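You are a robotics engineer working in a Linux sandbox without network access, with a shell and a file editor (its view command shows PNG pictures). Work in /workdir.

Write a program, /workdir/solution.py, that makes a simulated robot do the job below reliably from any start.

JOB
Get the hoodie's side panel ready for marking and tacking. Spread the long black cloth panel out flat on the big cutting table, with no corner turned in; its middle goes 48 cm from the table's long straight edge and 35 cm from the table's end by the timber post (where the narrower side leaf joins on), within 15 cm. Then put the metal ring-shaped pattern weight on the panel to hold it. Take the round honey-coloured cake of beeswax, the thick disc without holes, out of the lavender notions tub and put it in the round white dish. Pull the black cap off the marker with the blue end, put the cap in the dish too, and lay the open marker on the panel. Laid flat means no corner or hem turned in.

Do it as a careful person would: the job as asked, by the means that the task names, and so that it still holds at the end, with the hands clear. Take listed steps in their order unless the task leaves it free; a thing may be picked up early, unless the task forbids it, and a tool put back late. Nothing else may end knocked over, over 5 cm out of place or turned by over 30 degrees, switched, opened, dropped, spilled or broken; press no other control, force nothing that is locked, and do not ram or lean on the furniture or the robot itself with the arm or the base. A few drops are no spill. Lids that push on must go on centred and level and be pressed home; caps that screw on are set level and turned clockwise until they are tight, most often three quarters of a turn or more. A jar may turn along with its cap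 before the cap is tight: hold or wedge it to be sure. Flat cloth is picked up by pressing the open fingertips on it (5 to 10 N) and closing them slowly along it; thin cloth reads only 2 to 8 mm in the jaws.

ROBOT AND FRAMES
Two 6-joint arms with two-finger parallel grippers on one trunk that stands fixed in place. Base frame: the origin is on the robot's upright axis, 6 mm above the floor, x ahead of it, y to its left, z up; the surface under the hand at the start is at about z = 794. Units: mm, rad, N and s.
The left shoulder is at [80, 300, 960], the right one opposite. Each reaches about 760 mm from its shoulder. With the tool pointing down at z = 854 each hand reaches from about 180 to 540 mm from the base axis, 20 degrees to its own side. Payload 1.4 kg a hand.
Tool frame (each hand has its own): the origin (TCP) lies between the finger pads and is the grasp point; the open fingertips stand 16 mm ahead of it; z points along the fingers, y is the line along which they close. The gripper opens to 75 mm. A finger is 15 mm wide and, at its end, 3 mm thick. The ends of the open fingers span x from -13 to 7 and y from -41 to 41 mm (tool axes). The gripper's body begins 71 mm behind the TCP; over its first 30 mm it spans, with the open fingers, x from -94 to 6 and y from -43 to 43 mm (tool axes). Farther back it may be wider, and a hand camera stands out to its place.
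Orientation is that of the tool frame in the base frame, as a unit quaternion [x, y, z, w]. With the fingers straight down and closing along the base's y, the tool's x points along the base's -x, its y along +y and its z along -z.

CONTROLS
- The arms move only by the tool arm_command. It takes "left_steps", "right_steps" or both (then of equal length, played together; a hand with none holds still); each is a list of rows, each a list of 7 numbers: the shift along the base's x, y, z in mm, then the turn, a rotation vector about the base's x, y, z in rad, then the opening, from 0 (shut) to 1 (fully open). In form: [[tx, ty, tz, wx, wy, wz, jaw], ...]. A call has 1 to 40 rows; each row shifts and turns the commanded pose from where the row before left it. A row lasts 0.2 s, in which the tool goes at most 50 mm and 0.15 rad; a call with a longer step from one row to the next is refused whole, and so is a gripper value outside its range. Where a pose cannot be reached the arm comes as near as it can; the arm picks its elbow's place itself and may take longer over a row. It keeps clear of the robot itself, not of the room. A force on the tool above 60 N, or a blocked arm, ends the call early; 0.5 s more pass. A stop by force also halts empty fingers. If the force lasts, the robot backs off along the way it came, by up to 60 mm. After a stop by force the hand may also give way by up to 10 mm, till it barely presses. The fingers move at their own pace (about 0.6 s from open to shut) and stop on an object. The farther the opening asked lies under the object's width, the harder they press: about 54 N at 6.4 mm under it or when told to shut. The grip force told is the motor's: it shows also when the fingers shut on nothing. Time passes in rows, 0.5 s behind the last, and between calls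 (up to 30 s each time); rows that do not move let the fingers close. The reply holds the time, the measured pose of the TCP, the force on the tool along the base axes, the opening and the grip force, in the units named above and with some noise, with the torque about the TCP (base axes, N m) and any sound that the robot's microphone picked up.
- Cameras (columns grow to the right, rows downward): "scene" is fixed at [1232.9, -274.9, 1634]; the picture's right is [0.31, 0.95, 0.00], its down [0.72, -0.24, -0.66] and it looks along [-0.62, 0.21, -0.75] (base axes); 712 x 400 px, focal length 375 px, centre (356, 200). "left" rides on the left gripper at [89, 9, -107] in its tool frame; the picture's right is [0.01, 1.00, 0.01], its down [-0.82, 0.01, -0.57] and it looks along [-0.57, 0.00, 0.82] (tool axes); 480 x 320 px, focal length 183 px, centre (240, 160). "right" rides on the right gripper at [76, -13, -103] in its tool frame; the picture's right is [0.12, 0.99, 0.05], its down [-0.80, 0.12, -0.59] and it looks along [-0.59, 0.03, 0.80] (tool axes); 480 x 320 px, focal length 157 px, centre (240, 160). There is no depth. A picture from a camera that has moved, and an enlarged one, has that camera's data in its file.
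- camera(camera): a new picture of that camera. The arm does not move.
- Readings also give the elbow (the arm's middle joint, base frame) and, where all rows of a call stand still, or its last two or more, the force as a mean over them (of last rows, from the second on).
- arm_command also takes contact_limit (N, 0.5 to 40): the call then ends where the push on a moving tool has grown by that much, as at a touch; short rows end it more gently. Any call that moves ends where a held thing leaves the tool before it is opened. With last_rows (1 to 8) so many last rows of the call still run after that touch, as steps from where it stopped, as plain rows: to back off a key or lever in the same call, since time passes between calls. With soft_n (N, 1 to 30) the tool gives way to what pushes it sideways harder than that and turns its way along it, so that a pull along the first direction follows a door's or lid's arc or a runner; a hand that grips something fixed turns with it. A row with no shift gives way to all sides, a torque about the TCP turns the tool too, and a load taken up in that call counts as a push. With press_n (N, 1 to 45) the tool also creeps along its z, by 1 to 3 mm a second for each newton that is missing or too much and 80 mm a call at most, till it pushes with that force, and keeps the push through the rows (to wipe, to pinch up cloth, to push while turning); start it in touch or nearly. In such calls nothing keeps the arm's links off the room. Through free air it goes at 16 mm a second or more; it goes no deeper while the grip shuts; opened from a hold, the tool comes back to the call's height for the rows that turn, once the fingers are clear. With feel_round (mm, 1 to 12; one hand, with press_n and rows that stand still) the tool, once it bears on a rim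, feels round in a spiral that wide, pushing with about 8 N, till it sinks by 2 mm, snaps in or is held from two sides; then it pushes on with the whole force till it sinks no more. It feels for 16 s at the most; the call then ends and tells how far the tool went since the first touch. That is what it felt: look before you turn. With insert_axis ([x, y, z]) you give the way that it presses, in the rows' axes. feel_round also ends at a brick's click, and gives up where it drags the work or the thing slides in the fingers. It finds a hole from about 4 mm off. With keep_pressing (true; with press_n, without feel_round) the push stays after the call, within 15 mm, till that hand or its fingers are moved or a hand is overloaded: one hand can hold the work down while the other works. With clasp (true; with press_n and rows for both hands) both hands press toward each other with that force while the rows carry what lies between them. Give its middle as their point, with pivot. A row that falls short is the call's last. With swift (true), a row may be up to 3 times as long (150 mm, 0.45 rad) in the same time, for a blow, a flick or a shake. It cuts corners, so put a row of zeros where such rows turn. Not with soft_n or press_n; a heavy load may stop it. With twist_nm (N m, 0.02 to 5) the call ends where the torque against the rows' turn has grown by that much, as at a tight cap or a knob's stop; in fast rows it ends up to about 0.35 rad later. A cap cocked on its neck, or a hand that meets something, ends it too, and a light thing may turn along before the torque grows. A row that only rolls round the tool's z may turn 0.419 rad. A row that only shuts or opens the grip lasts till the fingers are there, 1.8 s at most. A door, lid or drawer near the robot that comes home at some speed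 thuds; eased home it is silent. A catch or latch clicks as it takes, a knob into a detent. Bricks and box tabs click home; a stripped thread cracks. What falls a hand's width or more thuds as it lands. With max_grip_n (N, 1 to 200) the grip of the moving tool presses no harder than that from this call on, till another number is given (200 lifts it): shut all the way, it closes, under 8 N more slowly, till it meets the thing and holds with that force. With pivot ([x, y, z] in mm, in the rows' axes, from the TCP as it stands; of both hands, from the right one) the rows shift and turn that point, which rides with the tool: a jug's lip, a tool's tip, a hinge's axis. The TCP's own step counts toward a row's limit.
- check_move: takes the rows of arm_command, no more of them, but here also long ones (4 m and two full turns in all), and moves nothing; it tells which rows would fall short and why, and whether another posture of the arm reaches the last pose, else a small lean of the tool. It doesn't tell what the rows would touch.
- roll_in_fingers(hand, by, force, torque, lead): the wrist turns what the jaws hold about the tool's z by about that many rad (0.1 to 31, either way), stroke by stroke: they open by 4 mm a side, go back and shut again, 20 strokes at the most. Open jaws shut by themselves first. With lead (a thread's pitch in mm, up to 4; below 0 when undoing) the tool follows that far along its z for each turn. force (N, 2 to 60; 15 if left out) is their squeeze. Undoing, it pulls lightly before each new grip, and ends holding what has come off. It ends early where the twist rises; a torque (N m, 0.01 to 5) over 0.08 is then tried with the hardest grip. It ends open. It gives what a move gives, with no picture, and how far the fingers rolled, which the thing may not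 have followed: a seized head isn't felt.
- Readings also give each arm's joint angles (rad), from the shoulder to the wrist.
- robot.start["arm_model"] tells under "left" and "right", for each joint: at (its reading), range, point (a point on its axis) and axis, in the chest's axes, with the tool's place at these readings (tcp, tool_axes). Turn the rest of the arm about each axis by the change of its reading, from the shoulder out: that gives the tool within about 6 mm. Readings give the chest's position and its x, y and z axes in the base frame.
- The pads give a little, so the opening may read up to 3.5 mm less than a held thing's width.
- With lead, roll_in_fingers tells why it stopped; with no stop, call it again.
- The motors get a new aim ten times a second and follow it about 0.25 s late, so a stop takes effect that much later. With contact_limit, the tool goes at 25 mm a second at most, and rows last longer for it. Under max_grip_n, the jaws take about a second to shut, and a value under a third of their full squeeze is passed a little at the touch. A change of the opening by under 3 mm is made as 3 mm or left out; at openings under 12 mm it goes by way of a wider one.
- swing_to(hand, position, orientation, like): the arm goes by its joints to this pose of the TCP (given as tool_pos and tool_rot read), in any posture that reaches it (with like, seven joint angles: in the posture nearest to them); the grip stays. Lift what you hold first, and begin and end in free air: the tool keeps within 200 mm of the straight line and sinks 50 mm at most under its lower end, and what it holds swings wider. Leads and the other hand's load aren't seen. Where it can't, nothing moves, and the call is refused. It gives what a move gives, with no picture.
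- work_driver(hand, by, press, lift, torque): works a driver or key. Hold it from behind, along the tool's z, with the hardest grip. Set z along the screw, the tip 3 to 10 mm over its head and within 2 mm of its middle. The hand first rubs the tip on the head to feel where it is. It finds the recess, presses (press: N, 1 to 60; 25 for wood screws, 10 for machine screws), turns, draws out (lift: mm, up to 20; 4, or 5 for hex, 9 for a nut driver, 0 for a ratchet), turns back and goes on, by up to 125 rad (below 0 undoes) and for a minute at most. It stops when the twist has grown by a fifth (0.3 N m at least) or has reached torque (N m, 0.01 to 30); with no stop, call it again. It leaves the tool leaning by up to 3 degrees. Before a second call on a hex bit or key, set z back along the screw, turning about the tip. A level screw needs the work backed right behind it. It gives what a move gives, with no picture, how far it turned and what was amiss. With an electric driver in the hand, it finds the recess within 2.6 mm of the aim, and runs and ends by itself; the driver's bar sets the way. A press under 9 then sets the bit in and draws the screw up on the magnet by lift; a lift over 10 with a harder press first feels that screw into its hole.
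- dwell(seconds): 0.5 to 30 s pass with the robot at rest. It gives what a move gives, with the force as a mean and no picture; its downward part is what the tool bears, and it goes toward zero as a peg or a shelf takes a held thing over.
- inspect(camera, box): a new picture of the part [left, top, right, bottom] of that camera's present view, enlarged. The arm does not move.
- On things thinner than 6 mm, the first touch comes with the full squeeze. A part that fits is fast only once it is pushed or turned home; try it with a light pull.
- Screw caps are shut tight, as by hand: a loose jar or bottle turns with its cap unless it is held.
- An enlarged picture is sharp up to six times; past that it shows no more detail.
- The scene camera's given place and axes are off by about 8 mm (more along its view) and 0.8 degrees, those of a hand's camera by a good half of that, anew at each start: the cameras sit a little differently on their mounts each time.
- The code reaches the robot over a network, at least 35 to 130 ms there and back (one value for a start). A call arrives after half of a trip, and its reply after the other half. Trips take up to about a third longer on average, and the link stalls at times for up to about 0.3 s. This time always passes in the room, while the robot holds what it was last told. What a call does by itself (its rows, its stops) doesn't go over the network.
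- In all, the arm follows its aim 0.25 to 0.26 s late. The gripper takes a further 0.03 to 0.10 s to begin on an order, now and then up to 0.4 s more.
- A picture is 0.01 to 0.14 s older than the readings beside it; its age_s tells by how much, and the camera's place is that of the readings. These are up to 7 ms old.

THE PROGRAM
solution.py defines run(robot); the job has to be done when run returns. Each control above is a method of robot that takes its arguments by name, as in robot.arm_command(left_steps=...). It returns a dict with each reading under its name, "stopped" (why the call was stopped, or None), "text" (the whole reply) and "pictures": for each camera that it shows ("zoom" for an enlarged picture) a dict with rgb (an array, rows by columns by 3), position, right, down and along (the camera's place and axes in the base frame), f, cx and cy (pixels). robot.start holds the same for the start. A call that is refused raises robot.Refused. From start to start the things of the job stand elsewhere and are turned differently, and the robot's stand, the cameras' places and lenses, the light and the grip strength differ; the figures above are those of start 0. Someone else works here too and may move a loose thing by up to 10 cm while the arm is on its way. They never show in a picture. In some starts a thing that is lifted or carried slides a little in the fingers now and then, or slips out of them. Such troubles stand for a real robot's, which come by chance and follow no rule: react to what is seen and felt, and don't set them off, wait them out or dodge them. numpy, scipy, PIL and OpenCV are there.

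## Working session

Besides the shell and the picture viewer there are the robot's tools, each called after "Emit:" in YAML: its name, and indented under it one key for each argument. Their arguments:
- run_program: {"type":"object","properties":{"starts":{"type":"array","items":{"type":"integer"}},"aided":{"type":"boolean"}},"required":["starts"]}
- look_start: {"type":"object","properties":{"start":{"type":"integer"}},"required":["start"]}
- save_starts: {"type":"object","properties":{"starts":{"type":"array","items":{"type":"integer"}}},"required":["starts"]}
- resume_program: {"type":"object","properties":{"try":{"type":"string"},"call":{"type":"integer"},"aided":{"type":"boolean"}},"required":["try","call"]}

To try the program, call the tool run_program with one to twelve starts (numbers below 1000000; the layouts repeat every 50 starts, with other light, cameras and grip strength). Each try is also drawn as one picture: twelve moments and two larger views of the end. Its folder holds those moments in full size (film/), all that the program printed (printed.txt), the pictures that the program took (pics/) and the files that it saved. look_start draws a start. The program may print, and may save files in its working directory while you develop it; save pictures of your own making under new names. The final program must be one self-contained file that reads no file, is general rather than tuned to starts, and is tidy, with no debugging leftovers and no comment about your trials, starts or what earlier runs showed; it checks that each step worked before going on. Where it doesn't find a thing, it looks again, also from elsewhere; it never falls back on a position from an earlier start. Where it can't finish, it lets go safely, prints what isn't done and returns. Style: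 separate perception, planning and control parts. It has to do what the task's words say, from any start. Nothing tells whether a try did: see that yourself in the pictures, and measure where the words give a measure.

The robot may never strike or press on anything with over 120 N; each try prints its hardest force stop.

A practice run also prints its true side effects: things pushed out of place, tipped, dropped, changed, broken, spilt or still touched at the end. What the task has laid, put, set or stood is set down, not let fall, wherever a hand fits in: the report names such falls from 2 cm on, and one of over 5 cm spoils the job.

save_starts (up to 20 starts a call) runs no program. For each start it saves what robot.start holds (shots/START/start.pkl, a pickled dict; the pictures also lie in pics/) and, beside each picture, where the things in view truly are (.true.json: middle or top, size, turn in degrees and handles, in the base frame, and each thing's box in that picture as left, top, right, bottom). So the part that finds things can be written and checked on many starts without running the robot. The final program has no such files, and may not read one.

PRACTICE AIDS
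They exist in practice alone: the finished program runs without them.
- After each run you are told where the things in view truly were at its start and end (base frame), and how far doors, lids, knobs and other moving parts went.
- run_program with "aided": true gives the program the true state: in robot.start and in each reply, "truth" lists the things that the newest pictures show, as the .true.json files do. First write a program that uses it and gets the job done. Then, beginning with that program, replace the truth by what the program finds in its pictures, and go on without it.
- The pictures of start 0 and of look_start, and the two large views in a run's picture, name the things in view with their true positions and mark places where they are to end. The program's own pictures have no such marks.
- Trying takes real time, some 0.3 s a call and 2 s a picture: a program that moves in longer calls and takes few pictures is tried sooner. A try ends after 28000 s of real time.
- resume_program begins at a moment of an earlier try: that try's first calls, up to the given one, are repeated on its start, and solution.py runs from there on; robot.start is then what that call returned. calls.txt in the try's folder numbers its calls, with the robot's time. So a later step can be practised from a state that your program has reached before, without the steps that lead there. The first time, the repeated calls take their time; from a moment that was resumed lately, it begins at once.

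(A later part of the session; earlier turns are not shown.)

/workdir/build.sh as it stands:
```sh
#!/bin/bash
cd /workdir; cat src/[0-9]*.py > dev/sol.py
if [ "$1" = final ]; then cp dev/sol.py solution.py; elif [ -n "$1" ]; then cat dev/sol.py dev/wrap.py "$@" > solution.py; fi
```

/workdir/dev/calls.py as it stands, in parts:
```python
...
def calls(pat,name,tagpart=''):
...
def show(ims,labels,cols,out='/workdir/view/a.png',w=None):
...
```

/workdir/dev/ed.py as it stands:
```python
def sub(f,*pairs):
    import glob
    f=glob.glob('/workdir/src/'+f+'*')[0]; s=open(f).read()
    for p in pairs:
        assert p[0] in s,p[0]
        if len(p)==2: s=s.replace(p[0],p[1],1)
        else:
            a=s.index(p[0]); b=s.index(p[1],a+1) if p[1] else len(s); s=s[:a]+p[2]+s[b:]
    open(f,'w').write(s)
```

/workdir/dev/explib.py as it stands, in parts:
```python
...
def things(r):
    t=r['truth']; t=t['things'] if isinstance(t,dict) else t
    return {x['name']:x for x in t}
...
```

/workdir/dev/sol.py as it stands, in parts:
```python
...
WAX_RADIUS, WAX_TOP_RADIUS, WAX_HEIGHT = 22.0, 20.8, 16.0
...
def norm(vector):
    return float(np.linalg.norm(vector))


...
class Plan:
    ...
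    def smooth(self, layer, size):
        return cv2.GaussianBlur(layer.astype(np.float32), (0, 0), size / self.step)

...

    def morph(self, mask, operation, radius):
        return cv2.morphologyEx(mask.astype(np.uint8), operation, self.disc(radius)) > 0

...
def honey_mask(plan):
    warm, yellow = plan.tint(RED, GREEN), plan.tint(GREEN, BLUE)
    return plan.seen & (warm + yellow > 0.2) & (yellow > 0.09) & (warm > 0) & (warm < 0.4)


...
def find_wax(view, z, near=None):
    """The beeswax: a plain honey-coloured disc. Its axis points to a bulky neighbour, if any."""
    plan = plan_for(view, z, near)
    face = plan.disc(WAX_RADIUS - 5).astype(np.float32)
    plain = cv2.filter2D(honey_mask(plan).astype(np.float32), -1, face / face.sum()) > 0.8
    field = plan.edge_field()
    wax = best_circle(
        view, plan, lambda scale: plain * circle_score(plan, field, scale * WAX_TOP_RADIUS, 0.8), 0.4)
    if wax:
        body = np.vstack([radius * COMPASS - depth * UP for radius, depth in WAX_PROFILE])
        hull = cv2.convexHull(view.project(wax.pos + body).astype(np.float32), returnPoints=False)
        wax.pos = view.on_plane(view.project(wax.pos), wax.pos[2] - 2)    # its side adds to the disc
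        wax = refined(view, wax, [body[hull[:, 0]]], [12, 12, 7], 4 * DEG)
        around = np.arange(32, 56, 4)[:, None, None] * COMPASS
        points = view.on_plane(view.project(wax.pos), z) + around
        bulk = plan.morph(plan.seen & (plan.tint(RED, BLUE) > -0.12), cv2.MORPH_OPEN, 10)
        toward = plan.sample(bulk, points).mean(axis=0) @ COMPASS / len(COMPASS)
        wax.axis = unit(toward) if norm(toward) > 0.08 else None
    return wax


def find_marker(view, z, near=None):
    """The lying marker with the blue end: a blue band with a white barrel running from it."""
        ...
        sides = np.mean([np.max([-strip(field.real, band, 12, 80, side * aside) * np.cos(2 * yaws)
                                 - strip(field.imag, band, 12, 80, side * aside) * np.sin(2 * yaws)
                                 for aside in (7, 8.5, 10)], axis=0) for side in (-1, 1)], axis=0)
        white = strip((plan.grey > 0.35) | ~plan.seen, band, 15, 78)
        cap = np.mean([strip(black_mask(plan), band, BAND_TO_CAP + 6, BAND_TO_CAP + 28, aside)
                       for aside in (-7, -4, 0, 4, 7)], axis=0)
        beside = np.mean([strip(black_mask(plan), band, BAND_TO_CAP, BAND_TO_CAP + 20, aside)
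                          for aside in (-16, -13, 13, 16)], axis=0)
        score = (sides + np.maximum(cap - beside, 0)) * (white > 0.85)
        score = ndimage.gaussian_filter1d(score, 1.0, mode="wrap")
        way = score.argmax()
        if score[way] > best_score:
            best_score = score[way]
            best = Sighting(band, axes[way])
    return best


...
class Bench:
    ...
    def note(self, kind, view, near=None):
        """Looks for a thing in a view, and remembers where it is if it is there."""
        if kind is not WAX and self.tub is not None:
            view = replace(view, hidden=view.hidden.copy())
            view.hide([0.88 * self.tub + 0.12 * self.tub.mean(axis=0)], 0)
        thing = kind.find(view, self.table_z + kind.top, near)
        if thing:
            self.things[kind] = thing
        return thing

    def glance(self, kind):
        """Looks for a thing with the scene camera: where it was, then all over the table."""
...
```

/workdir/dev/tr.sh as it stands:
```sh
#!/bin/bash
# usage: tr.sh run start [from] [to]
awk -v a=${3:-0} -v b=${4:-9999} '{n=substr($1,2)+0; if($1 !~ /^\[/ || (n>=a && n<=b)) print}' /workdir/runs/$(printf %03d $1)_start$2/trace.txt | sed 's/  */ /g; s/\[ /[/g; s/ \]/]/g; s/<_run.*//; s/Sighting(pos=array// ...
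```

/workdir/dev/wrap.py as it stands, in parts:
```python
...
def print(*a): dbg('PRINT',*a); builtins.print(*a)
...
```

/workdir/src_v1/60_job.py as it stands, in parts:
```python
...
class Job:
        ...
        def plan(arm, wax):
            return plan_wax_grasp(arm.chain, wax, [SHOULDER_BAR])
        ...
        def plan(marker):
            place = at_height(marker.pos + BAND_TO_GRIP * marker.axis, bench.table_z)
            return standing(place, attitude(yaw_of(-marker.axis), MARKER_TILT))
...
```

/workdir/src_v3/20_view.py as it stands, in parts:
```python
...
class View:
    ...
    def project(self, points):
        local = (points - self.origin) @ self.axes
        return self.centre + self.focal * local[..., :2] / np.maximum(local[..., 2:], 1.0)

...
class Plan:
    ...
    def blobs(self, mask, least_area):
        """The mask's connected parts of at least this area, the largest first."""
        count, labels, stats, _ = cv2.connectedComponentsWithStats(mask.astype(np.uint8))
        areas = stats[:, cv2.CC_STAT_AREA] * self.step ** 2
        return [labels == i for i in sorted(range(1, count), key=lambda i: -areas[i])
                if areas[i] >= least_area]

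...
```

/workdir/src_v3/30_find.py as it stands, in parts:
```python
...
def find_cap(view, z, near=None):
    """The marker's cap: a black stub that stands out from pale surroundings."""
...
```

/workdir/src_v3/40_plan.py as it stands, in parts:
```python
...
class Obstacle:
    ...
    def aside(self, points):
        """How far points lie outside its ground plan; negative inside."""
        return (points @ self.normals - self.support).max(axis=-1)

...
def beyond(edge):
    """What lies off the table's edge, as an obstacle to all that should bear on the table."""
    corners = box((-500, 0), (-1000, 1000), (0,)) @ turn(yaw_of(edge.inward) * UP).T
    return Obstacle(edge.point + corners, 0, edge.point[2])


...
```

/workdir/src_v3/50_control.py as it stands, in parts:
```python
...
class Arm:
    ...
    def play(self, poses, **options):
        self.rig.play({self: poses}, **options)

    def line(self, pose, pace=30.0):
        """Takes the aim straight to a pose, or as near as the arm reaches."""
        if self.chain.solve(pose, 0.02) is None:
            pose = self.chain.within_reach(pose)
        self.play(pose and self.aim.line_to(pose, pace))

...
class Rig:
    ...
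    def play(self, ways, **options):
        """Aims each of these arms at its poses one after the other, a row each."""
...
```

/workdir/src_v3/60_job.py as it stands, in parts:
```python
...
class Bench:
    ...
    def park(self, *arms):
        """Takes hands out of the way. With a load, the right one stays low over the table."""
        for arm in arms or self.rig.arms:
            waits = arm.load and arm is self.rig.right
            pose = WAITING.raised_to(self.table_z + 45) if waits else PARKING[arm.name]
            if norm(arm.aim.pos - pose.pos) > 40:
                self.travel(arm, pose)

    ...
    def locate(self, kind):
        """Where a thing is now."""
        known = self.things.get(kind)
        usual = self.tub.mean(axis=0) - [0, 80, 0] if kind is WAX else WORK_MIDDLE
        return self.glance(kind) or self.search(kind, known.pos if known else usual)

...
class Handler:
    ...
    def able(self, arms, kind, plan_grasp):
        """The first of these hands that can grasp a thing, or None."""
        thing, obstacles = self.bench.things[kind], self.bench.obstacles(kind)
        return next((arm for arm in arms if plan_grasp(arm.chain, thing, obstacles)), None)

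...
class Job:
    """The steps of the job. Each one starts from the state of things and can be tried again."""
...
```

View /workdir/view/a.png

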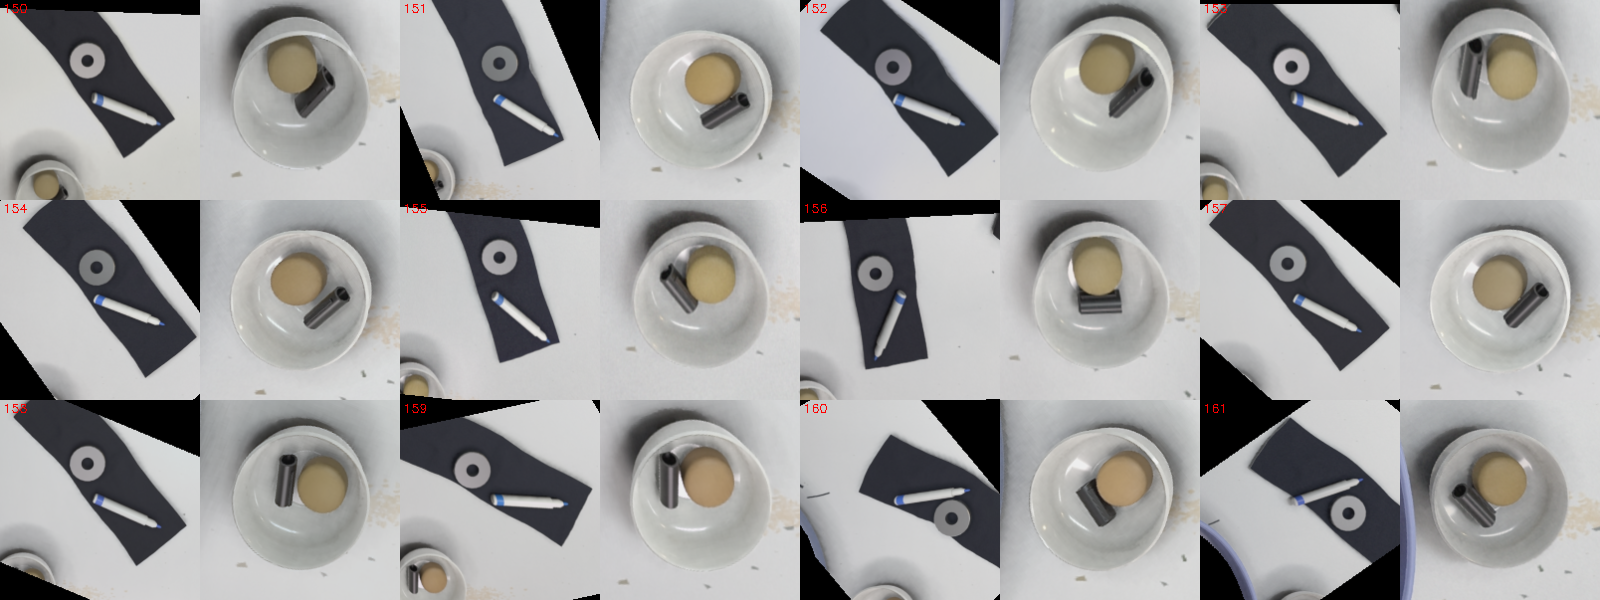

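```bash
cd /workdir/dev; cat > t_x.py <<'EOF'
from calls import *
ims=[];labs=[]
for pat,f,ids in (('028*150','find_wax',(102,106)),('028*153','find_marker',(162,))):
  for lab,v,a,T,_ in calls(pat,f):
    if int(lab.split(':')[1]) in ids:
        s=globals()[f](v,*a); im=v.rgb.copy()
        if s: 
            cv2.circle(im,tuple(v.project(s.pos).astype(int).tolist()),18,(255,0,0),1)
            if s.axis is not None: cv2.line(im,tuple(v.project(s.pos).astype(int).tolist()),tuple(v.project(s.pos+110*s.axis).astype(int).tolist()),(255,0,0),1)
        ims.append(im);labs.append(lab)
show(ims,labs,3,w=520)
EOF
python3 t_x.py; cd ..; sed -n '/^def marker_in_hand/,/^def plan_wax_spot/p' src/40_plan.py
```

```text
def marker_in_hand():
    """The gripped point of the marker's axis and the way to its tip, in the tool frame."""
    grasp = standing(np.zeros(3), attitude(0, MARKER_TILT))
    return grasp.local(MARKER_RADIUS * UP), -grasp.rot[0]


def plan_rod_grasp(chain, foot, axis, obstacles):
    """Any grasp across a lying rod. If it is a little askew, the fingers straighten it."""
    poses = ((40 * abs(off) + 10 * tilt, standing(foot, attitude(yaw_of(way * axis) + off, tilt)))
             for way in (1, -1) for off in degrees(0, 15, -15, 30, -30) for tilt in degrees(22, 35))
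    return plan_pose(chain, poses, MARKER_OPENING, obstacles)


def plan_any_marker_grasp(chain, marker, obstacles):
    middle = marker.pos + (MARKER_LENGTH / 2 - BAND_TO_END) * marker.axis
    return plan_rod_grasp(chain, middle - BAND_HEIGHT * UP, marker.axis, obstacles)


def plan_cap_grasp(chain, cap, obstacles):
    return plan_rod_grasp(chain, cap.pos - CAP_RADIUS * UP, cap.axis, obstacles)


class Meeting:
    """How the two hands meet at the marker: one holds the barrel, the other the cap.

    The hands lie over to either side, which keeps the pull's lever on the weak wrists short,
    and high enough for them to spring apart when the cap gives.
    """
    place = np.array([390.0, -180.0, 935.0])
    level = turn(-30 * DEG * UP)
    axes = level @ turn([0, 15 * DEG, 0])
    to_tip = -axes[:, 0]
    cap = Pose.putting(CAP_IN_HAND, place, axes @ attitude(0, CAP_TILT, -52 * DEG))
    grip = place - GRIP_TO_CAP * to_tip
    barrel = Pose.putting(marker_in_hand()[0], grip, axes @ attitude(0, MARKER_TILT, 61 * DEG))
    hinge = barrel.rot[:, 1]              # about which the marker may swivel in the fingers
    camera_places = place + np.array([[-120, 95, 90], [-105, 55, 130], [-115, 5, 125]]) @ level.T
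    looking = axes @ attitude(0, CAP_TILT - 6 * DEG, -52 * DEG)

    @classmethod
    def possible_axes(cls):
        """The ways in which the marker may point, having swivelled or with the hands askew."""
        across = np.cross(cls.hinge, cls.to_tip)
        return [turn(swivel * DEG * cls.hinge) @ turn(lean * DEG * across) @ cls.to_tip
                for swivel in range(-36, 37, 6) for lean in range(-16, 17, 8)]


# ---- Places to set things down

def plan_ring_spot(chain, panel, tilt, obstacles):
    """The pose that sets the ring down just past the panel's middle, leaving the marker room."""
    spots = [(back, panel.middle + (30 - back) * heading(panel.yaw)) for back in range(0, 151, 10)]
    poses = ((0.15 * back + 40 * more + 4 * abs(yaw),
              standing(spot, attitude(yaw_of(spot - chain.foot) + yaw, tilt + more)))
             for back, spot in spots for more in degrees(0, 3, 6) for yaw in degrees(0, 20, 40))
    return plan_pose(chain, poses, MAX_OPENING, obstacles)


def plan_wax_spot(chain, spot, tilt, obstacles):
```

View /workdir/view/a.png

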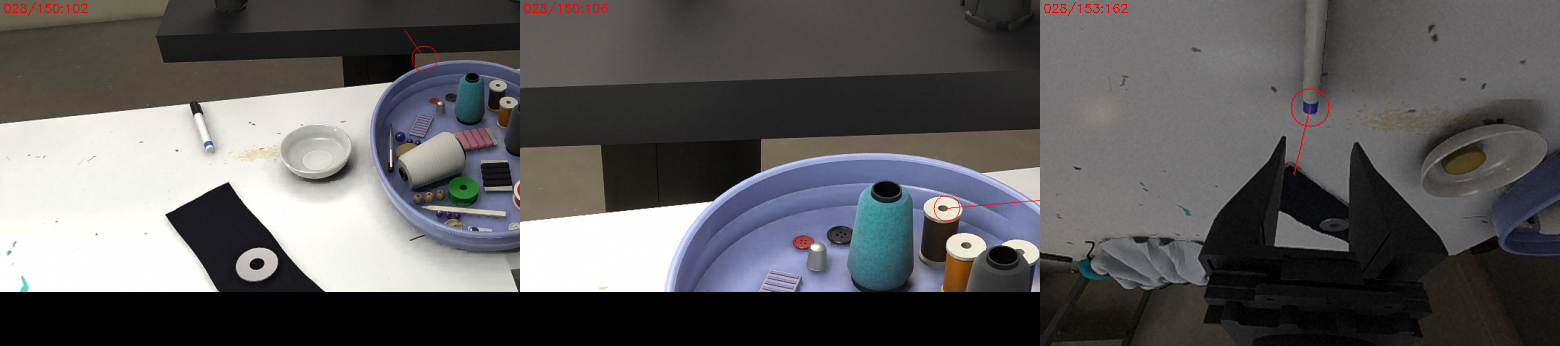

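```bash
cd /workdir; cp dev/sol.py dev/sol_old.py; python3 - <<'EOF'
import sys; sys.path.insert(0,'dev')
from ed import sub
sub('30',("""    face = plan.disc(WAX_RADIUS - 5).astype(np.float32)
    plain = cv2.filter2D(honey_mask(plan).astype(np.float32), -1, face / face.sum()) > 0.8
""","""    grey = plan.smooth(plan.grey, 0.6)
    holes = grey < 0.72 * cv2.morphologyEx(grey, cv2.MORPH_CLOSE, plan.disc(6))
    plain = (plan.share(honey_mask(plan), WAX_RADIUS - 5) > 0.8) & (plan.share(holes, 9) < 0.03)
"""),
("(sides + np.maximum(cap - beside, 0)) * (white > 0.85)","(sides + np.clip(cap - beside, 0, 2 * abs(sides))) * (white > 0.85)"))
sub('20',("""    def morph(self, mask""","""    def share(self, mask, radius):
        \"\"\"For each cell, how much of a disc around it the mask covers.\"\"\"
        disc = self.disc(radius).astype(np.float32)
        return cv2.filter2D(mask.astype(np.float32), -1, disc / disc.sum())

    def morph(self, mask"""))
sub('60',("""        thing = kind.find(view, self.table_z + kind.top, near)
        if thing:
            self.things[kind] = thing
        return thing
""","""        thing = kind.find(view, self.table_z + kind.top, near)
        if not thing or beyond(self.edge).aside(thing.pos) < -10:
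            return None
        self.things[kind] = thing
        return thing
"""))
EOF
./build.sh; cd dev; cat > t_cmp.py <<'EOF'
from calls import *
import sol_old; sol_old.dbg=lambda *a:None
sol.refined=sol_old.refined=lambda v,t,*a:t
f=sys.argv[1]; n=0; ims=[];labs=[]
for lab,v,a,T,(tag,r) in calls(sys.argv[2],f):
    A=getattr(sol_old,f)(v,*a); B=getattr(sol,f)(v,*a); n+=1
    if (A is None)!=(B is None) or A and (norm(A.pos-B.pos)>3 or A.axis is not None and B.axis is not None and A.axis@B.axis<0.995):
        print(lab,tag[:30],A and (A.pos,A.axis),B and (B.pos,B.axis)); im=v.rgb.copy()
        for s,c,rr in ((A,(255,0,0),18),(B,(0,255,0),22)):
            if s: cv2.circle(im,tuple(v.project(s.pos).astype(int).tolist()),rr,c,1)
        ims.append(im);labs.append(lab)
print(n)
if ims: show(ims[:9],labs[:9],3,w=440,out='/workdir/view/'+f+'.png')
EOF
python3 t_cmp.py find_wax '02[3-8]*' > /tmp/a.txt & python3 t_cmp.py find_marker '02[3-8]*'; wait; cat /tmp/a.txt; sed -n '/^def plan_wax_spot/,$p' ../src/40_plan.py
```

```text
027/139:159 scene_view<glance<locate<fetch (array([ 426.9, -296. ,  802.6]), array([-0.9,  0.4,  0. ])) (array([ 426.9, -296. ,  802.6]), array([1., 0., 0.]))
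028/153:162 hand_view<close_in<take<fetch< (array([ 387. , -335.7,  812.9]), array([ 1. , -0.2,  0. ])) (array([ 387. , -335.7,  812.9]), array([-1., -0.,  0.]))
250
028/150:106 scene_view<glance<locate<is_in (array([285. , 214.3, 811.5]), array([-0.1,  1. ,  0. ])) (array([197.7,  80.4, 811.5]), None)
328
def plan_wax_spot(chain, spot, tilt, obstacles):
    outward = yaw_of(spot - chain.foot)
    poses = ((4 * abs(yaw) + 60 * more, standing(spot, attitude(outward + yaw, tilt + more)))
             for yaw in np.arange(-60, 61, 10) * DEG for more in degrees(0, 4, 8))
    return plan_pose(chain, poses, WAX_OPENING, obstacles)


def plan_cap_spot(chain, dish, wax, cap, obstacles):
    """The pose that lays the cap into the dish beside the wax; `cap` is its axis in the hand."""
    hand, options = hand_points(30), []
    outward, table_z = yaw_of(dish - chain.foot), dish[2] - DISH_HEIGHT
    for side, yaw, tilt, roll in itertools.product(COMPASS[::3], np.arange(-30, 76, 15) * DEG,
                                                   np.arange(20, 46, 5) * DEG, degrees(0, -15, -30)):
        spot, rot = dish + 29 * side - 14 * UP, attitude(outward + yaw, tilt, roll)
        axis = rot @ unit(cap[-1] - cap[0])
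        score = (min(norm(flat(spot - wax)), 38) - 8 * abs(axis @ side) - 25 * abs(axis[2])
                 - 8 * abs(roll))
        options.append((score, Pose.putting(cap.mean(axis=0), spot, rot)))
    return next((pose for pose in ranked(options)
                 if chain.reaches(pose.shifted(20 * heading(outward)), pose.shifted(35 * UP))
                 and clearance(pose.carry(hand), obstacles) > 15
                 and pose.carry(CAMERA_PARTS[0])[:, 2].min() > table_z + 18), None)


def plan_marker_spot(chain, panel, obstacles):
    """The pose that lays the open marker wholly on the panel, clear of what lies there."""
    cloth, hand, options = Obstacle(panel.outline), hand_points(30), []
    stretch = BAND_TO_END + BAND_TO_GRIP - np.linspace(0, MARKER_LENGTH, 9)
    grip = marker_in_hand()[0]
    for along, across, yaw in itertools.product(range(-130, 100, 10), range(-40, 41, 10),
                                                panel.yaw + np.arange(-70, 71, 10) * DEG):
        spot = panel.middle + turn(panel.yaw * UP) @ [along, across, MARKER_RADIUS]
        points = spot + np.outer(stretch, heading(yaw))
        margin, gap = -cloth.aside(points).max(), room_beside(points, obstacles) - MARKER_RADIUS
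        if margin > -10 and gap > 5:
            score = min(margin, 25) + min(gap, 18) - 0.2 * norm(points.mean(axis=0) - panel.middle)
            options += [(score - 25 * abs(roll) - 70 * more, (spot, yaw, MARKER_TILT + more, roll))
                        for roll in np.arange(-30, 31, 10) * DEG for more in degrees(0, 4, 8)]
    poses = (Pose.putting(grip, spot, attitude(*angles)) for spot, *angles in ranked(options))
    return next((pose for pose in poses if chain.reaches(pose, pose.shifted(20 * UP))
                 and clearance(pose.carry(hand), obstacles) > 6), None)


def plan_spare_spot(chain, spine, tilt, handy_for, table_z, obstacles):
    """The pose that sets a held thing down on the bare table, where it is handy for an arm.

    `spine` is the thing's middle line in the tool frame; it should end up pointing to that arm.
    """
    hand, options = hand_points(MAX_OPENING), []
    for x, y, yaw in itertools.product(range(250, 520, 30), range(-520, 40, 30),
                                       np.arange(-110, 111, 20) * DEG):
        spot = np.array([x, y, table_z])
        pose = standing(spot, attitude(yaw_of(spot - chain.foot) + yaw, tilt))
        points, to_arm = pose.carry(spine), flat(handy_for.foot - spot)
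        room = room_beside(points, obstacles)
        options.append((min(room, 75) + 0.2 * (points[-1] - points[0]) @ unit(to_arm)
                        - 0.1 * abs(norm(to_arm) - 330), pose))
    return next((pose for pose in ranked(options) if chain.reaches(pose, pose.shifted(30 * UP))
                 and clearance(pose.carry(hand), obstacles) > 10), None)
```

```bash
cd /workdir/dev; sed 's/        way = score.argmax()/        way = score.argmax(); LOG.append((band,sides,cap-beside,white))/' sol.py > sol_t.py; cat > t_x.py <<'EOF'
from calls import *
import sol_t
R=[]
for lab,v,a,T,(tag,r) in calls('02[1-8]*','find_marker'):
    sol_t.LOG=[]; s=sol_t.find_marker(v,*a)
    if 'fabric marker' not in T or not s: continue
    y=int(T['fabric marker']['yaw']-90)%360
    band,sides,cap,white=min(sol_t.LOG,key=lambda x:norm(x[0]-s.pos))
    d=abs((np.arange(360)-y+180)%360-180); sc=(sides+np.maximum(cap,0))*(white>0.85)
    R.append((lab,d,sides,np.maximum(cap,0),white))
pickle.dump(R,open('/tmp/mk.pkl','wb'))
np.set_printoptions(precision=2)
for name,f in (('sum',lambda s,c:s+c),('clip2',lambda s,c:s+np.clip(c,0,2*abs(s))),('half',lambda s,c:s+0.5*c),('.7',lambda s,c:s+0.7*c),('clip',lambda s,c:s+np.minimum(c,0.45))):
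    o=[]
    for lab,d,s,c,w in R:
        sc=ndimage.gaussian_filter1d(f(s,c)*(w>0.85),1.0,mode='wrap'); i=np.where(d<14,sc,-1).argmax(); j=np.where(d>25,sc,-1).argmax()
        o.append((round(sc[i]-sc[j],2),lab,np.array([s[i],c[i],s[j],c[j]])))
    o.sort(key=lambda x:x[0]); print(name,*[f'{a} {b} {c}' for a,b,c in o[:5]],sep='\n   ')
EOF
python3 t_x.py
```

```text
sum
   -1.03 025/123:202 [0.03 0.   0.8  0.32]
   -1.02 021/129:213 [-0.01  0.    0.8   0.29]
   -0.96 025/123:211 [0.04 0.   0.71 0.37]
   -0.04 028/153:162 [0.83 0.   0.01 0.83]
   0.01 028/153:168 [0.92 0.   0.02 0.88]
clip2
   -1.03 025/123:202 [0.03 0.   0.8  0.32]
   -1.02 021/129:213 [-0.01  0.    0.8   0.29]
   -0.96 025/123:211 [0.04 0.   0.71 0.37]
   -0.14 027/139:159 [0.25 0.55 0.34 0.48]
   0.05 021/19:131 [0.52 0.   0.47 0.  ]
half
   -0.98 021/129:213 [-0.01  0.    0.97  0.  ]
   -0.94 025/123:202 [0.03 0.   0.97 0.  ]
   -0.94 025/123:211 [0.04 0.   0.98 0.  ]
   0.03 027/139:159 [0.16 0.92 0.34 0.48]
   0.05 021/19:131 [0.52 0.   0.47 0.  ]
.7
   -0.98 021/129:213 [-0.01  0.    0.97  0.  ]
   -0.94 025/123:202 [0.03 0.   0.97 0.  ]
   -0.94 025/123:211 [0.04 0.   0.98 0.  ]
   0.05 021/19:131 [0.52 0.   0.47 0.  ]
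   0.11 027/139:159 [0.16 0.92 0.34 0.48]
clip
   -1.03 025/123:202 [0.03 0.   0.8  0.32]
   -1.02 021/129:213 [-0.01  0.    0.8   0.29]
   -0.95 025/123:211 [0.04 0.   0.71 0.37]
   -0.12 027/139:159 [0.21 0.77 0.34 0.48]
   0.05 021/19:131 [0.52 0.   0.47 0.  ]
```

View /workdir/view/find_marker.png

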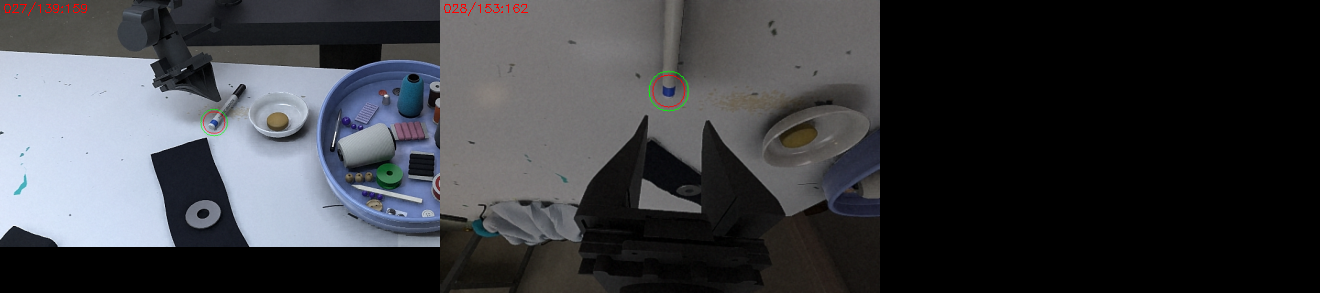

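```bash
cd /workdir; python3 - <<'EOF'
import sys; sys.path.insert(0,'dev')
from ed import sub
sub('30',("(sides + np.clip(cap - beside, 0, 2 * abs(sides)))","(sides + 0.7 * np.maximum(cap - beside, 0))"),("    best_score, best = 0.4, None\n    for blob in plan.blobs(blue","    best_score, best = 0.35, None\n    for blob in plan.blobs(blue"))
sub('60',("""            self.bench.locate(kind)
            arm = self.able(arms""","""            self.bench.park()
            self.bench.locate(kind)
            arm = self.able(arms"""))
EOF
cat > dev/x_slip.py <<'EOF'
_pc=Job.pull_cap
def _pull(self):
    _pc(self)
    a=self.left; a.jaw=30; self.rig.readings=self.rig.robot.arm_command(left_steps=[[0,0,0,0,0,0,0.4]]); a.jaw=0; a.play([a.aim]*4)
Job.pull_cap=_pull
EOF
./build.sh dev/x_slip.py
```

```text
(no output)
```

Emit:
run_program:
  starts: [162,163,164,165]
  aided: true

```text
start 162: the program ran to its end; ended at 485 s after 331 calls; force stops 0; side effects: marker blue/cap on the floor; picture: runs/029_start162/film.png
truly, at the start (base frame, mm): black side panel middle [486.0, -465.0, 796.0], its own corners [[321.0, -396.0, 796.0], [313.0, -507.0, 796.0], [650.0, -527.0, 796.0], [658.0, -415.0, 796.0]], 100% lying open; left end of the cutting table top [740.0, -232.0, 795.0], turned -92.0 degrees; pattern weight middle [453.0, -258.0, 799.0], turned -57.0 degrees; cake of beeswax middle [466.0, 32.0, 807.0], turned 51.0 degrees; sorting dish top [455.0, -119.0, 802.0], turned -73.0 degrees; fabric marker middle [341.0, -322.0, 803.0], turned -96.0 degrees; spool of thread middle [384.0, 222.0, 824.0], turned -100.0 degrees; thread cone middle [396.0, 166.0, 844.0], turned -100.0 degrees; spool of thread middle [434.0, 221.0, 824.0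], turned -100.0 degrees; spool of thread middle [453.0, 258.0, 824.0], turned -100.0 degrees; spare button middle [336.0, 155.0, 800.0], turned -100.0 degrees; thread cone middle [497.0, 219.0, 844.0], turned -100.0 degrees; thimble middle [366.0, 123.0, 809.0], turned -100.0 degrees; spare button middle [335.0, 121.0, 800.0], turned -70.0 degrees; marker cap middle [287.0, -315.0, 802.0], turned -96.0 degrees; spool of thread middle [513.0, 264.0, 824.0], turned -100.0 degrees
truly, at the end (base frame, mm): black side panel middle [639.0, -242.0, 796.0], its own corners [[469.0, -276.0, 796.0], [520.0, -372.0, 796.0], [807.0, -203.0, 796.0], [752.0, -106.0, 796.0]], 100% lying open; left end of the cutting table top [740.0, -232.0, 795.0], turned -92.0 degrees; pattern weight middle [643.0, -239.0, 802.0], turned -75.0 degrees; cake of beeswax middle [469.0, -119.0, 810.0], turned 89.0 degrees; sorting dish top [459.0, -120.0, 802.0], turned -69.0 degrees; fabric marker middle [553.0, -296.0, 805.0], turned -25.0 degrees; spool of thread middle [384.0, 222.0, 824.0], turned -100.0 degrees; spool of thread middle [453.0, 257.0, 824.0], turned -100.0 degrees; spool of thread middle [434.0, 221.0, 824.0], turned -100.0 degrees; thread cone middle [397.0, 166.0, 844.0], turned -100.0 degrees; spool of thread middle [513.0, 264.0, 824.0], turned -100.0 degrees; spare button middle [337.0, 154.0, 800.0], turned -100.0 degrees; thread cone middle [497.0, 219.0, 844.0], turned -100.0 degrees; thimble middle [366.0, 122.0, 809.0], turned -100.0 degrees; card of bias binding middle [461.0, 151.0, 804.0], turned -92.0 degrees; reel of ribbon middle [566.0, 234.0, 806.0], turned -100.0 degrees
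truly, parts that move: top left chest drawer slides from 0 (shut) to 323 (open) mm: 0 at the start, 0 to 0 on the way, 0 at the end
pulling the cap off: the cap slipped out of the fingers
putting the cap in the dish: the cap was not seen twice in the same place
putting the cap in the dish: the cap was not seen twice in the same place
putting the cap in the dish: the cap was not seen twice in the same place
putting the cap in the dish: the cap was not seen twice in the same place
putting the cap in the dish: the cap was not seen twice in the same place
Not done: putting the cap in the dish

start 163: the program ran to its end; ended at 315 s after 230 calls; force stops 0; side effects: none; picture: runs/029_start163/film.png
truly, at the start (base frame, mm): black side panel middle [447.0, -431.0, 795.0], its own corners [[280.0, -366.0, 795.0], [275.0, -478.0, 795.0], [612.0, -490.0, 795.0], [617.0, -378.0, 795.0]], 100% lying open; left end of the cutting table top [695.0, -193.0, 793.0], turned -91.0 degrees; pattern weight middle [280.0, -150.0, 797.0], turned 78.0 degrees; cake of beeswax middle [430.0, 62.0, 805.0], turned -72.0 degrees; sorting dish top [400.0, -96.0, 800.0], turned -102.0 degrees; fabric marker middle [301.0, -297.0, 801.0], turned -90.0 degrees; spool of thread middle [324.0, 240.0, 822.0], turned -93.0 degrees; spool of thread middle [388.0, 284.0, 822.0], turned -93.0 degrees; thread cone middle [344.0, 186.0, 842.0], turned -93.0 degrees; spool of thread middle [373.0, 246.0, 822.0], turned -93.0 degrees; thread cone middle [437.0, 252.0, 842.0], turned -93.0 degrees; marker cap middle [246.0, -296.0, 801.0], turned -90.0 degrees; spool of thread middle [447.0, 298.0, 822.0], turned -93.0 degrees; spare button middle [286.0, 167.0, 799.0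], turned -93.0 degrees; sorting dish middle [400.0, -96.0, 812.0], turned -102.0 degrees; thimble middle [319.0, 139.0, 808.0], turned -93.0 degrees
truly, at the end (base frame, mm): black side panel middle [642.0, -267.0, 795.0], its own corners [[464.0, -253.0, 795.0], [496.0, -361.0, 795.0], [814.0, -280.0, 795.0], [791.0, -171.0, 795.0]], 100% lying open; left end of the cutting table top [695.0, -193.0, 793.0], turned -91.0 degrees; pattern weight middle [629.0, -264.0, 800.0], turned 47.0 degrees; cake of beeswax middle [411.0, -98.0, 808.0], turned -68.0 degrees; sorting dish top [407.0, -94.0, 800.0], turned -102.0 degrees; fabric marker middle [539.0, -299.0, 804.0], turned -109.0 degrees; spool of thread middle [388.0, 284.0, 822.0], turned -93.0 degrees; spool of thread middle [324.0, 240.0, 822.0], turned -93.0 degrees; marker cap middle [340.0, -398.0, 801.0], turned -78.0 degrees; spool of thread middle [374.0, 246.0, 822.0], turned -93.0 degrees; spool of thread middle [447.0, 298.0, 822.0], turned -93.0 degrees; thread cone middle [437.0, 251.0, 842.0], turned -93.0 degrees; thread cone middle [344.0, 186.0, 842.0], turned -93.0 degrees; spare button middle [286.0, 167.0, 799.0], turned -93.0 degrees; reel of ribbon middle [503.0, 275.0, 804.0], turned -93.0 degrees; card of bias binding middle [409.0, 180.0, 803.0], turned -85.0 degrees
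truly, parts that move: top left chest drawer slides from 0 (shut) to 323 (open) mm: 0 at the start, 0 to 0 on the way, 0 at the end
pulling the cap off: the cap slipped out of the fingers
putting the cap in the dish: the cap was not seen twice in the same place

start 164: the program ran to its end; ended at 335 s after 231 calls; force stops 0; side effects: none; picture: runs/029_start164/film.png
truly, at the start (base frame, mm): black side panel middle [467.0, -440.0, 801.0], its own corners [[303.0, -368.0, 801.0], [293.0, -479.0, 801.0], [629.0, -506.0, 801.0], [639.0, -395.0, 801.0]], 100% lying open; left end of the cutting table top [726.0, -213.0, 799.0], turned -93.0 degrees; pattern weight middle [343.0, -210.0, 803.0], turned -77.0 degrees; cake of beeswax middle [451.0, 72.0, 811.0], turned -12.0 degrees; sorting dish top [430.0, -101.0, 806.0], turned -113.0 degrees; fabric marker middle [329.0, -303.0, 807.0], turned -82.0 degrees; spool of thread middle [377.0, 266.0, 828.0], turned -103.0 degrees; spool of thread middle [427.0, 263.0, 828.0], turned -103.0 degrees; spool of thread middle [448.0, 298.0, 828.0], turned -103.0 degrees; thread cone middle [387.0, 209.0, 848.0], turned -103.0 degrees; thread cone middle [490.0, 258.0, 848.0], turned -103.0 degrees; spool of thread middle [508.0, 302.0, 828.0], turned -103.0 degrees; card of bias binding middle [451.0, 192.0, 809.0], turned -95.0 degrees; marker cap middle [275.0, -309.0, 807.0], turned -82.0 degrees; spare button middle [327.0, 200.0, 805.0], turned -103.0 degrees; thimble middle [355.0, 167.0, 814.0], turned -103.0 degrees
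truly, at the end (base frame, mm): black side panel middle [642.0, -218.0, 801.0], its own corners [[464.0, -234.0, 801.0], [509.0, -336.0, 801.0], [816.0, -195.0, 801.0], [769.0, -93.0, 801.0]], 100% lying open; left end of the cutting table top [726.0, -213.0, 799.0], turned -93.0 degrees; pattern weight middle [661.0, -209.0, 806.0], turned -77.0 degrees; cake of beeswax middle [441.0, -100.0, 814.0], turned 4.0 degrees; sorting dish top [437.0, -97.0, 806.0], turned -115.0 degrees; fabric marker middle [550.0, -257.0, 809.0], turned -36.0 degrees; spool of thread middle [379.0, 269.0, 828.0], turned -102.0 degrees; spool of thread middle [449.0, 301.0, 828.0], turned -102.0 degrees; spool of thread middle [428.0, 266.0, 828.0], turned -103.0 degrees; marker cap middle [293.0, -367.0, 807.0], turned 80.0 degrees; thread cone middle [388.0, 212.0, 848.0], turned -103.0 degrees; spool of thread middle [510.0, 305.0, 828.0], turned -102.0 degrees; thread cone middle [491.0, 261.0, 848.0], turned -102.0 degrees; card of bias binding middle [452.0, 195.0, 809.0], turned -94.0 degrees; top left chest drawer middle [463.0, 417.0, 658.0], slid to 0.0 (shut 0.0, open 323.0); reel of ribbon middle [561.0, 274.0, 810.0], turned -103.0 degrees
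truly, parts that move: top left chest drawer slides from 0 (shut) to 323 (open) mm: 0 at the start, 0 to 0 on the way, 0 at the end
pulling the cap off: the cap slipped out of the fingers
putting the cap in the dish: the cap is out of the left hand's reach
putting the cap in the dish: the cap is out of reach
putting the cap in the dish: the cap is out of reach
putting the cap in the dish: the cap is out of reach
putting the cap in the dish: the cap is out of reach
Not done: putting the cap in the dish

start 165: the program ran to its end; ended at 407 s after 297 calls; force stops 0; side effects: none; picture: runs/029_start165/film.png
truly, at the start (base frame, mm): black side panel middle [504.0, -451.0, 797.0], its own corners [[333.0, -397.0, 797.0], [336.0, -509.0, 797.0], [673.0, -498.0, 797.0], [670.0, -386.0, 797.0]], 100% lying open; left end of the cutting table top [736.0, -196.0, 796.0], turned -87.0 degrees; pattern weight middle [386.0, -249.0, 800.0], turned 72.0 degrees; cake of beeswax middle [488.0, 48.0, 808.0], turned -81.0 degrees; sorting dish top [428.0, -116.0, 803.0], turned -88.0 degrees; fabric marker middle [341.0, -322.0, 803.0], turned -95.0 degrees; spool of thread middle [376.0, 244.0, 825.0], turned -74.0 degrees; thread cone middle [432.0, 229.0, 845.0], turned -74.0 degrees; spool of thread middle [375.0, 203.0, 825.0], turned -74.0 degrees; spool of thread middle [330.0, 181.0, 825.0], turned -74.0 degrees; spool of thread middle [427.0, 277.0, 825.0], turned -74.0 degrees; thread cone middle [366.0, 137.0, 845.0], turned -74.0 degrees; marker cap middle [287.0, -316.0, 803.0], turned -95.0 degrees; sorting dish middle [428.0, -116.0, 814.0], turned -88.0 degrees; reel of ribbon middle [487.0, 274.0, 807.0], turned -74.0 degrees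; card of bias binding middle [430.0, 153.0, 805.0], turned -66.0 degrees
truly, at the end (base frame, mm): black side panel middle [629.0, -233.0, 797.0], its own corners [[454.0, -253.0, 797.0], [500.0, -355.0, 797.0], [800.0, -207.0, 797.0], [751.0, -106.0, 797.0]], 100% lying open; left end of the cutting table top [736.0, -196.0, 796.0], turned -87.0 degrees; pattern weight middle [642.0, -212.0, 802.0], turned 20.0 degrees; cake of beeswax middle [443.0, -122.0, 811.0], turned -104.0 degrees; sorting dish top [438.0, -118.0, 803.0], turned -86.0 degrees; fabric marker middle [518.0, -267.0, 806.0], turned -40.0 degrees; spool of thread middle [376.0, 246.0, 825.0], turned -74.0 degrees; thread cone middle [432.0, 231.0, 845.0], turned -74.0 degrees; spool of thread middle [374.0, 204.0, 825.0], turned -74.0 degrees; spool of thread middle [329.0, 183.0, 825.0], turned -74.0 degrees; reel of ribbon middle [487.0, 275.0, 807.0], turned -74.0 degrees; thread cone middle [365.0, 138.0, 845.0], turned -74.0 degrees; card of bias binding middle [430.0, 154.0, 805.0], turned -65.0 degrees; reel of ribbon middle [551.0, 258.0, 810.0], turned -74.0 degrees; card of bias binding middle [511.0, 198.0, 805.0], turned 10.0 degrees; notions tub middle [469.0, 157.0, 822.0], turned -74.0 degrees
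pulling the cap off: the cap slipped out of the fingers
putting the cap in the dish: the cap is out of the right hand's reach
putting the cap in the dish: the cap is out of the right hand's reach
putting the cap in the dish: the cap is out of reach
putting the cap in the dish: the cap is out of reach
putting the cap in the dish: the cap is out of reach
Not done: putting the cap in the dish
```

```bash
cd /workdir/dev; cat > t_x.py <<'EOF'
from calls import *
ims=[];labs=[]
for s0 in (162,163,164,165):
  k=0
  for lab,v,a,T,(tag,r) in calls(f'029*{s0}','find_cap'):
    k+=1
    if k>4: break
    s=find_cap(v,*a); im=v.rgb.copy()*(1-0.3*v.hidden[...,None])
    if s: cv2.circle(im,tuple(v.project(s.pos).astype(int).tolist()),22,(255,0,0),2)
    print(lab,tag[:40],s and s.pos,T['marker cap']['centre'])
    ims.append(im);labs.append(lab)
  while len(ims)%4: ims.append(ims[0]*0);labs.append('')
show(ims,labs,4,w=400)
EOF
python3 t_x.py; ./tr.sh 29 163 | grep "in dish"
```

```text
029/162:172 scene_view<glance<locate<fetch<move_cap< [ 636. -244.  803.] [218.0, -367.0, 646.0]
029/162:187 hand_view<close_in<take<fetch<move_cap<a None [218.0, -367.0, 646.0]
029/162:189 hand_view<lookouts<search<close_in<take< [ 647.2 -236.7  803. ] [218.0, -367.0, 646.0]
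029/162:191 hand_view<close_in<take<fetch<move_cap<a None [218.0, -367.0, 646.0]
029/163:182 scene_view<glance<locate<fetch<move_cap< [424.8 -50.3 801.2] [340.0, -398.0, 801.0]
029/163:184 hand_view<close_in<take<fetch<move_cap<a None [340.0, -398.0, 801.0]
029/163:186 hand_view<lookouts<search<close_in<take< [413.7 -48.4 801.2] [340.0, -398.0, 801.0]
029/163:188 hand_view<close_in<take<fetch<move_cap<a None [340.0, -398.0, 801.0]
029/164:177 scene_view<glance<locate<fetch<move_cap< [453.7 -51.1 804.8] [293.0, -367.0, 807.0]
029/164:179 hand_view<close_in<take<fetch<move_cap<a None [293.0, -367.0, 807.0]
029/164:181 hand_view<lookouts<search<close_in<take< None [293.0, -367.0, 807.0]
029/164:181 hand_view<lookouts<search<close_in<take< None [293.0, -367.0, 807.0]
029/165:199 scene_view<glance<locate<fetch<move_cap< [ 640.  -209.9  804.4] [202.0, -287.0, 716.0]
029/165:214 hand_view<close_in<take<fetch<move_cap<a None [202.0, -287.0, 716.0]
029/165:216 hand_view<lookouts<search<close_in<take< None [202.0, -287.0, 716.0]
029/165:216 hand_view<lookouts<search<close_in<take< None [202.0, -287.0, 716.0]
[138] in dish beeswax [4.8 -2.3 -18.]
[206] in dish cap [24. 43.6 -28.]
[225] in dish beeswax [4.8 -2.5 -18.]
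[228] in dish cap [24.4 43.3 -28.]
```

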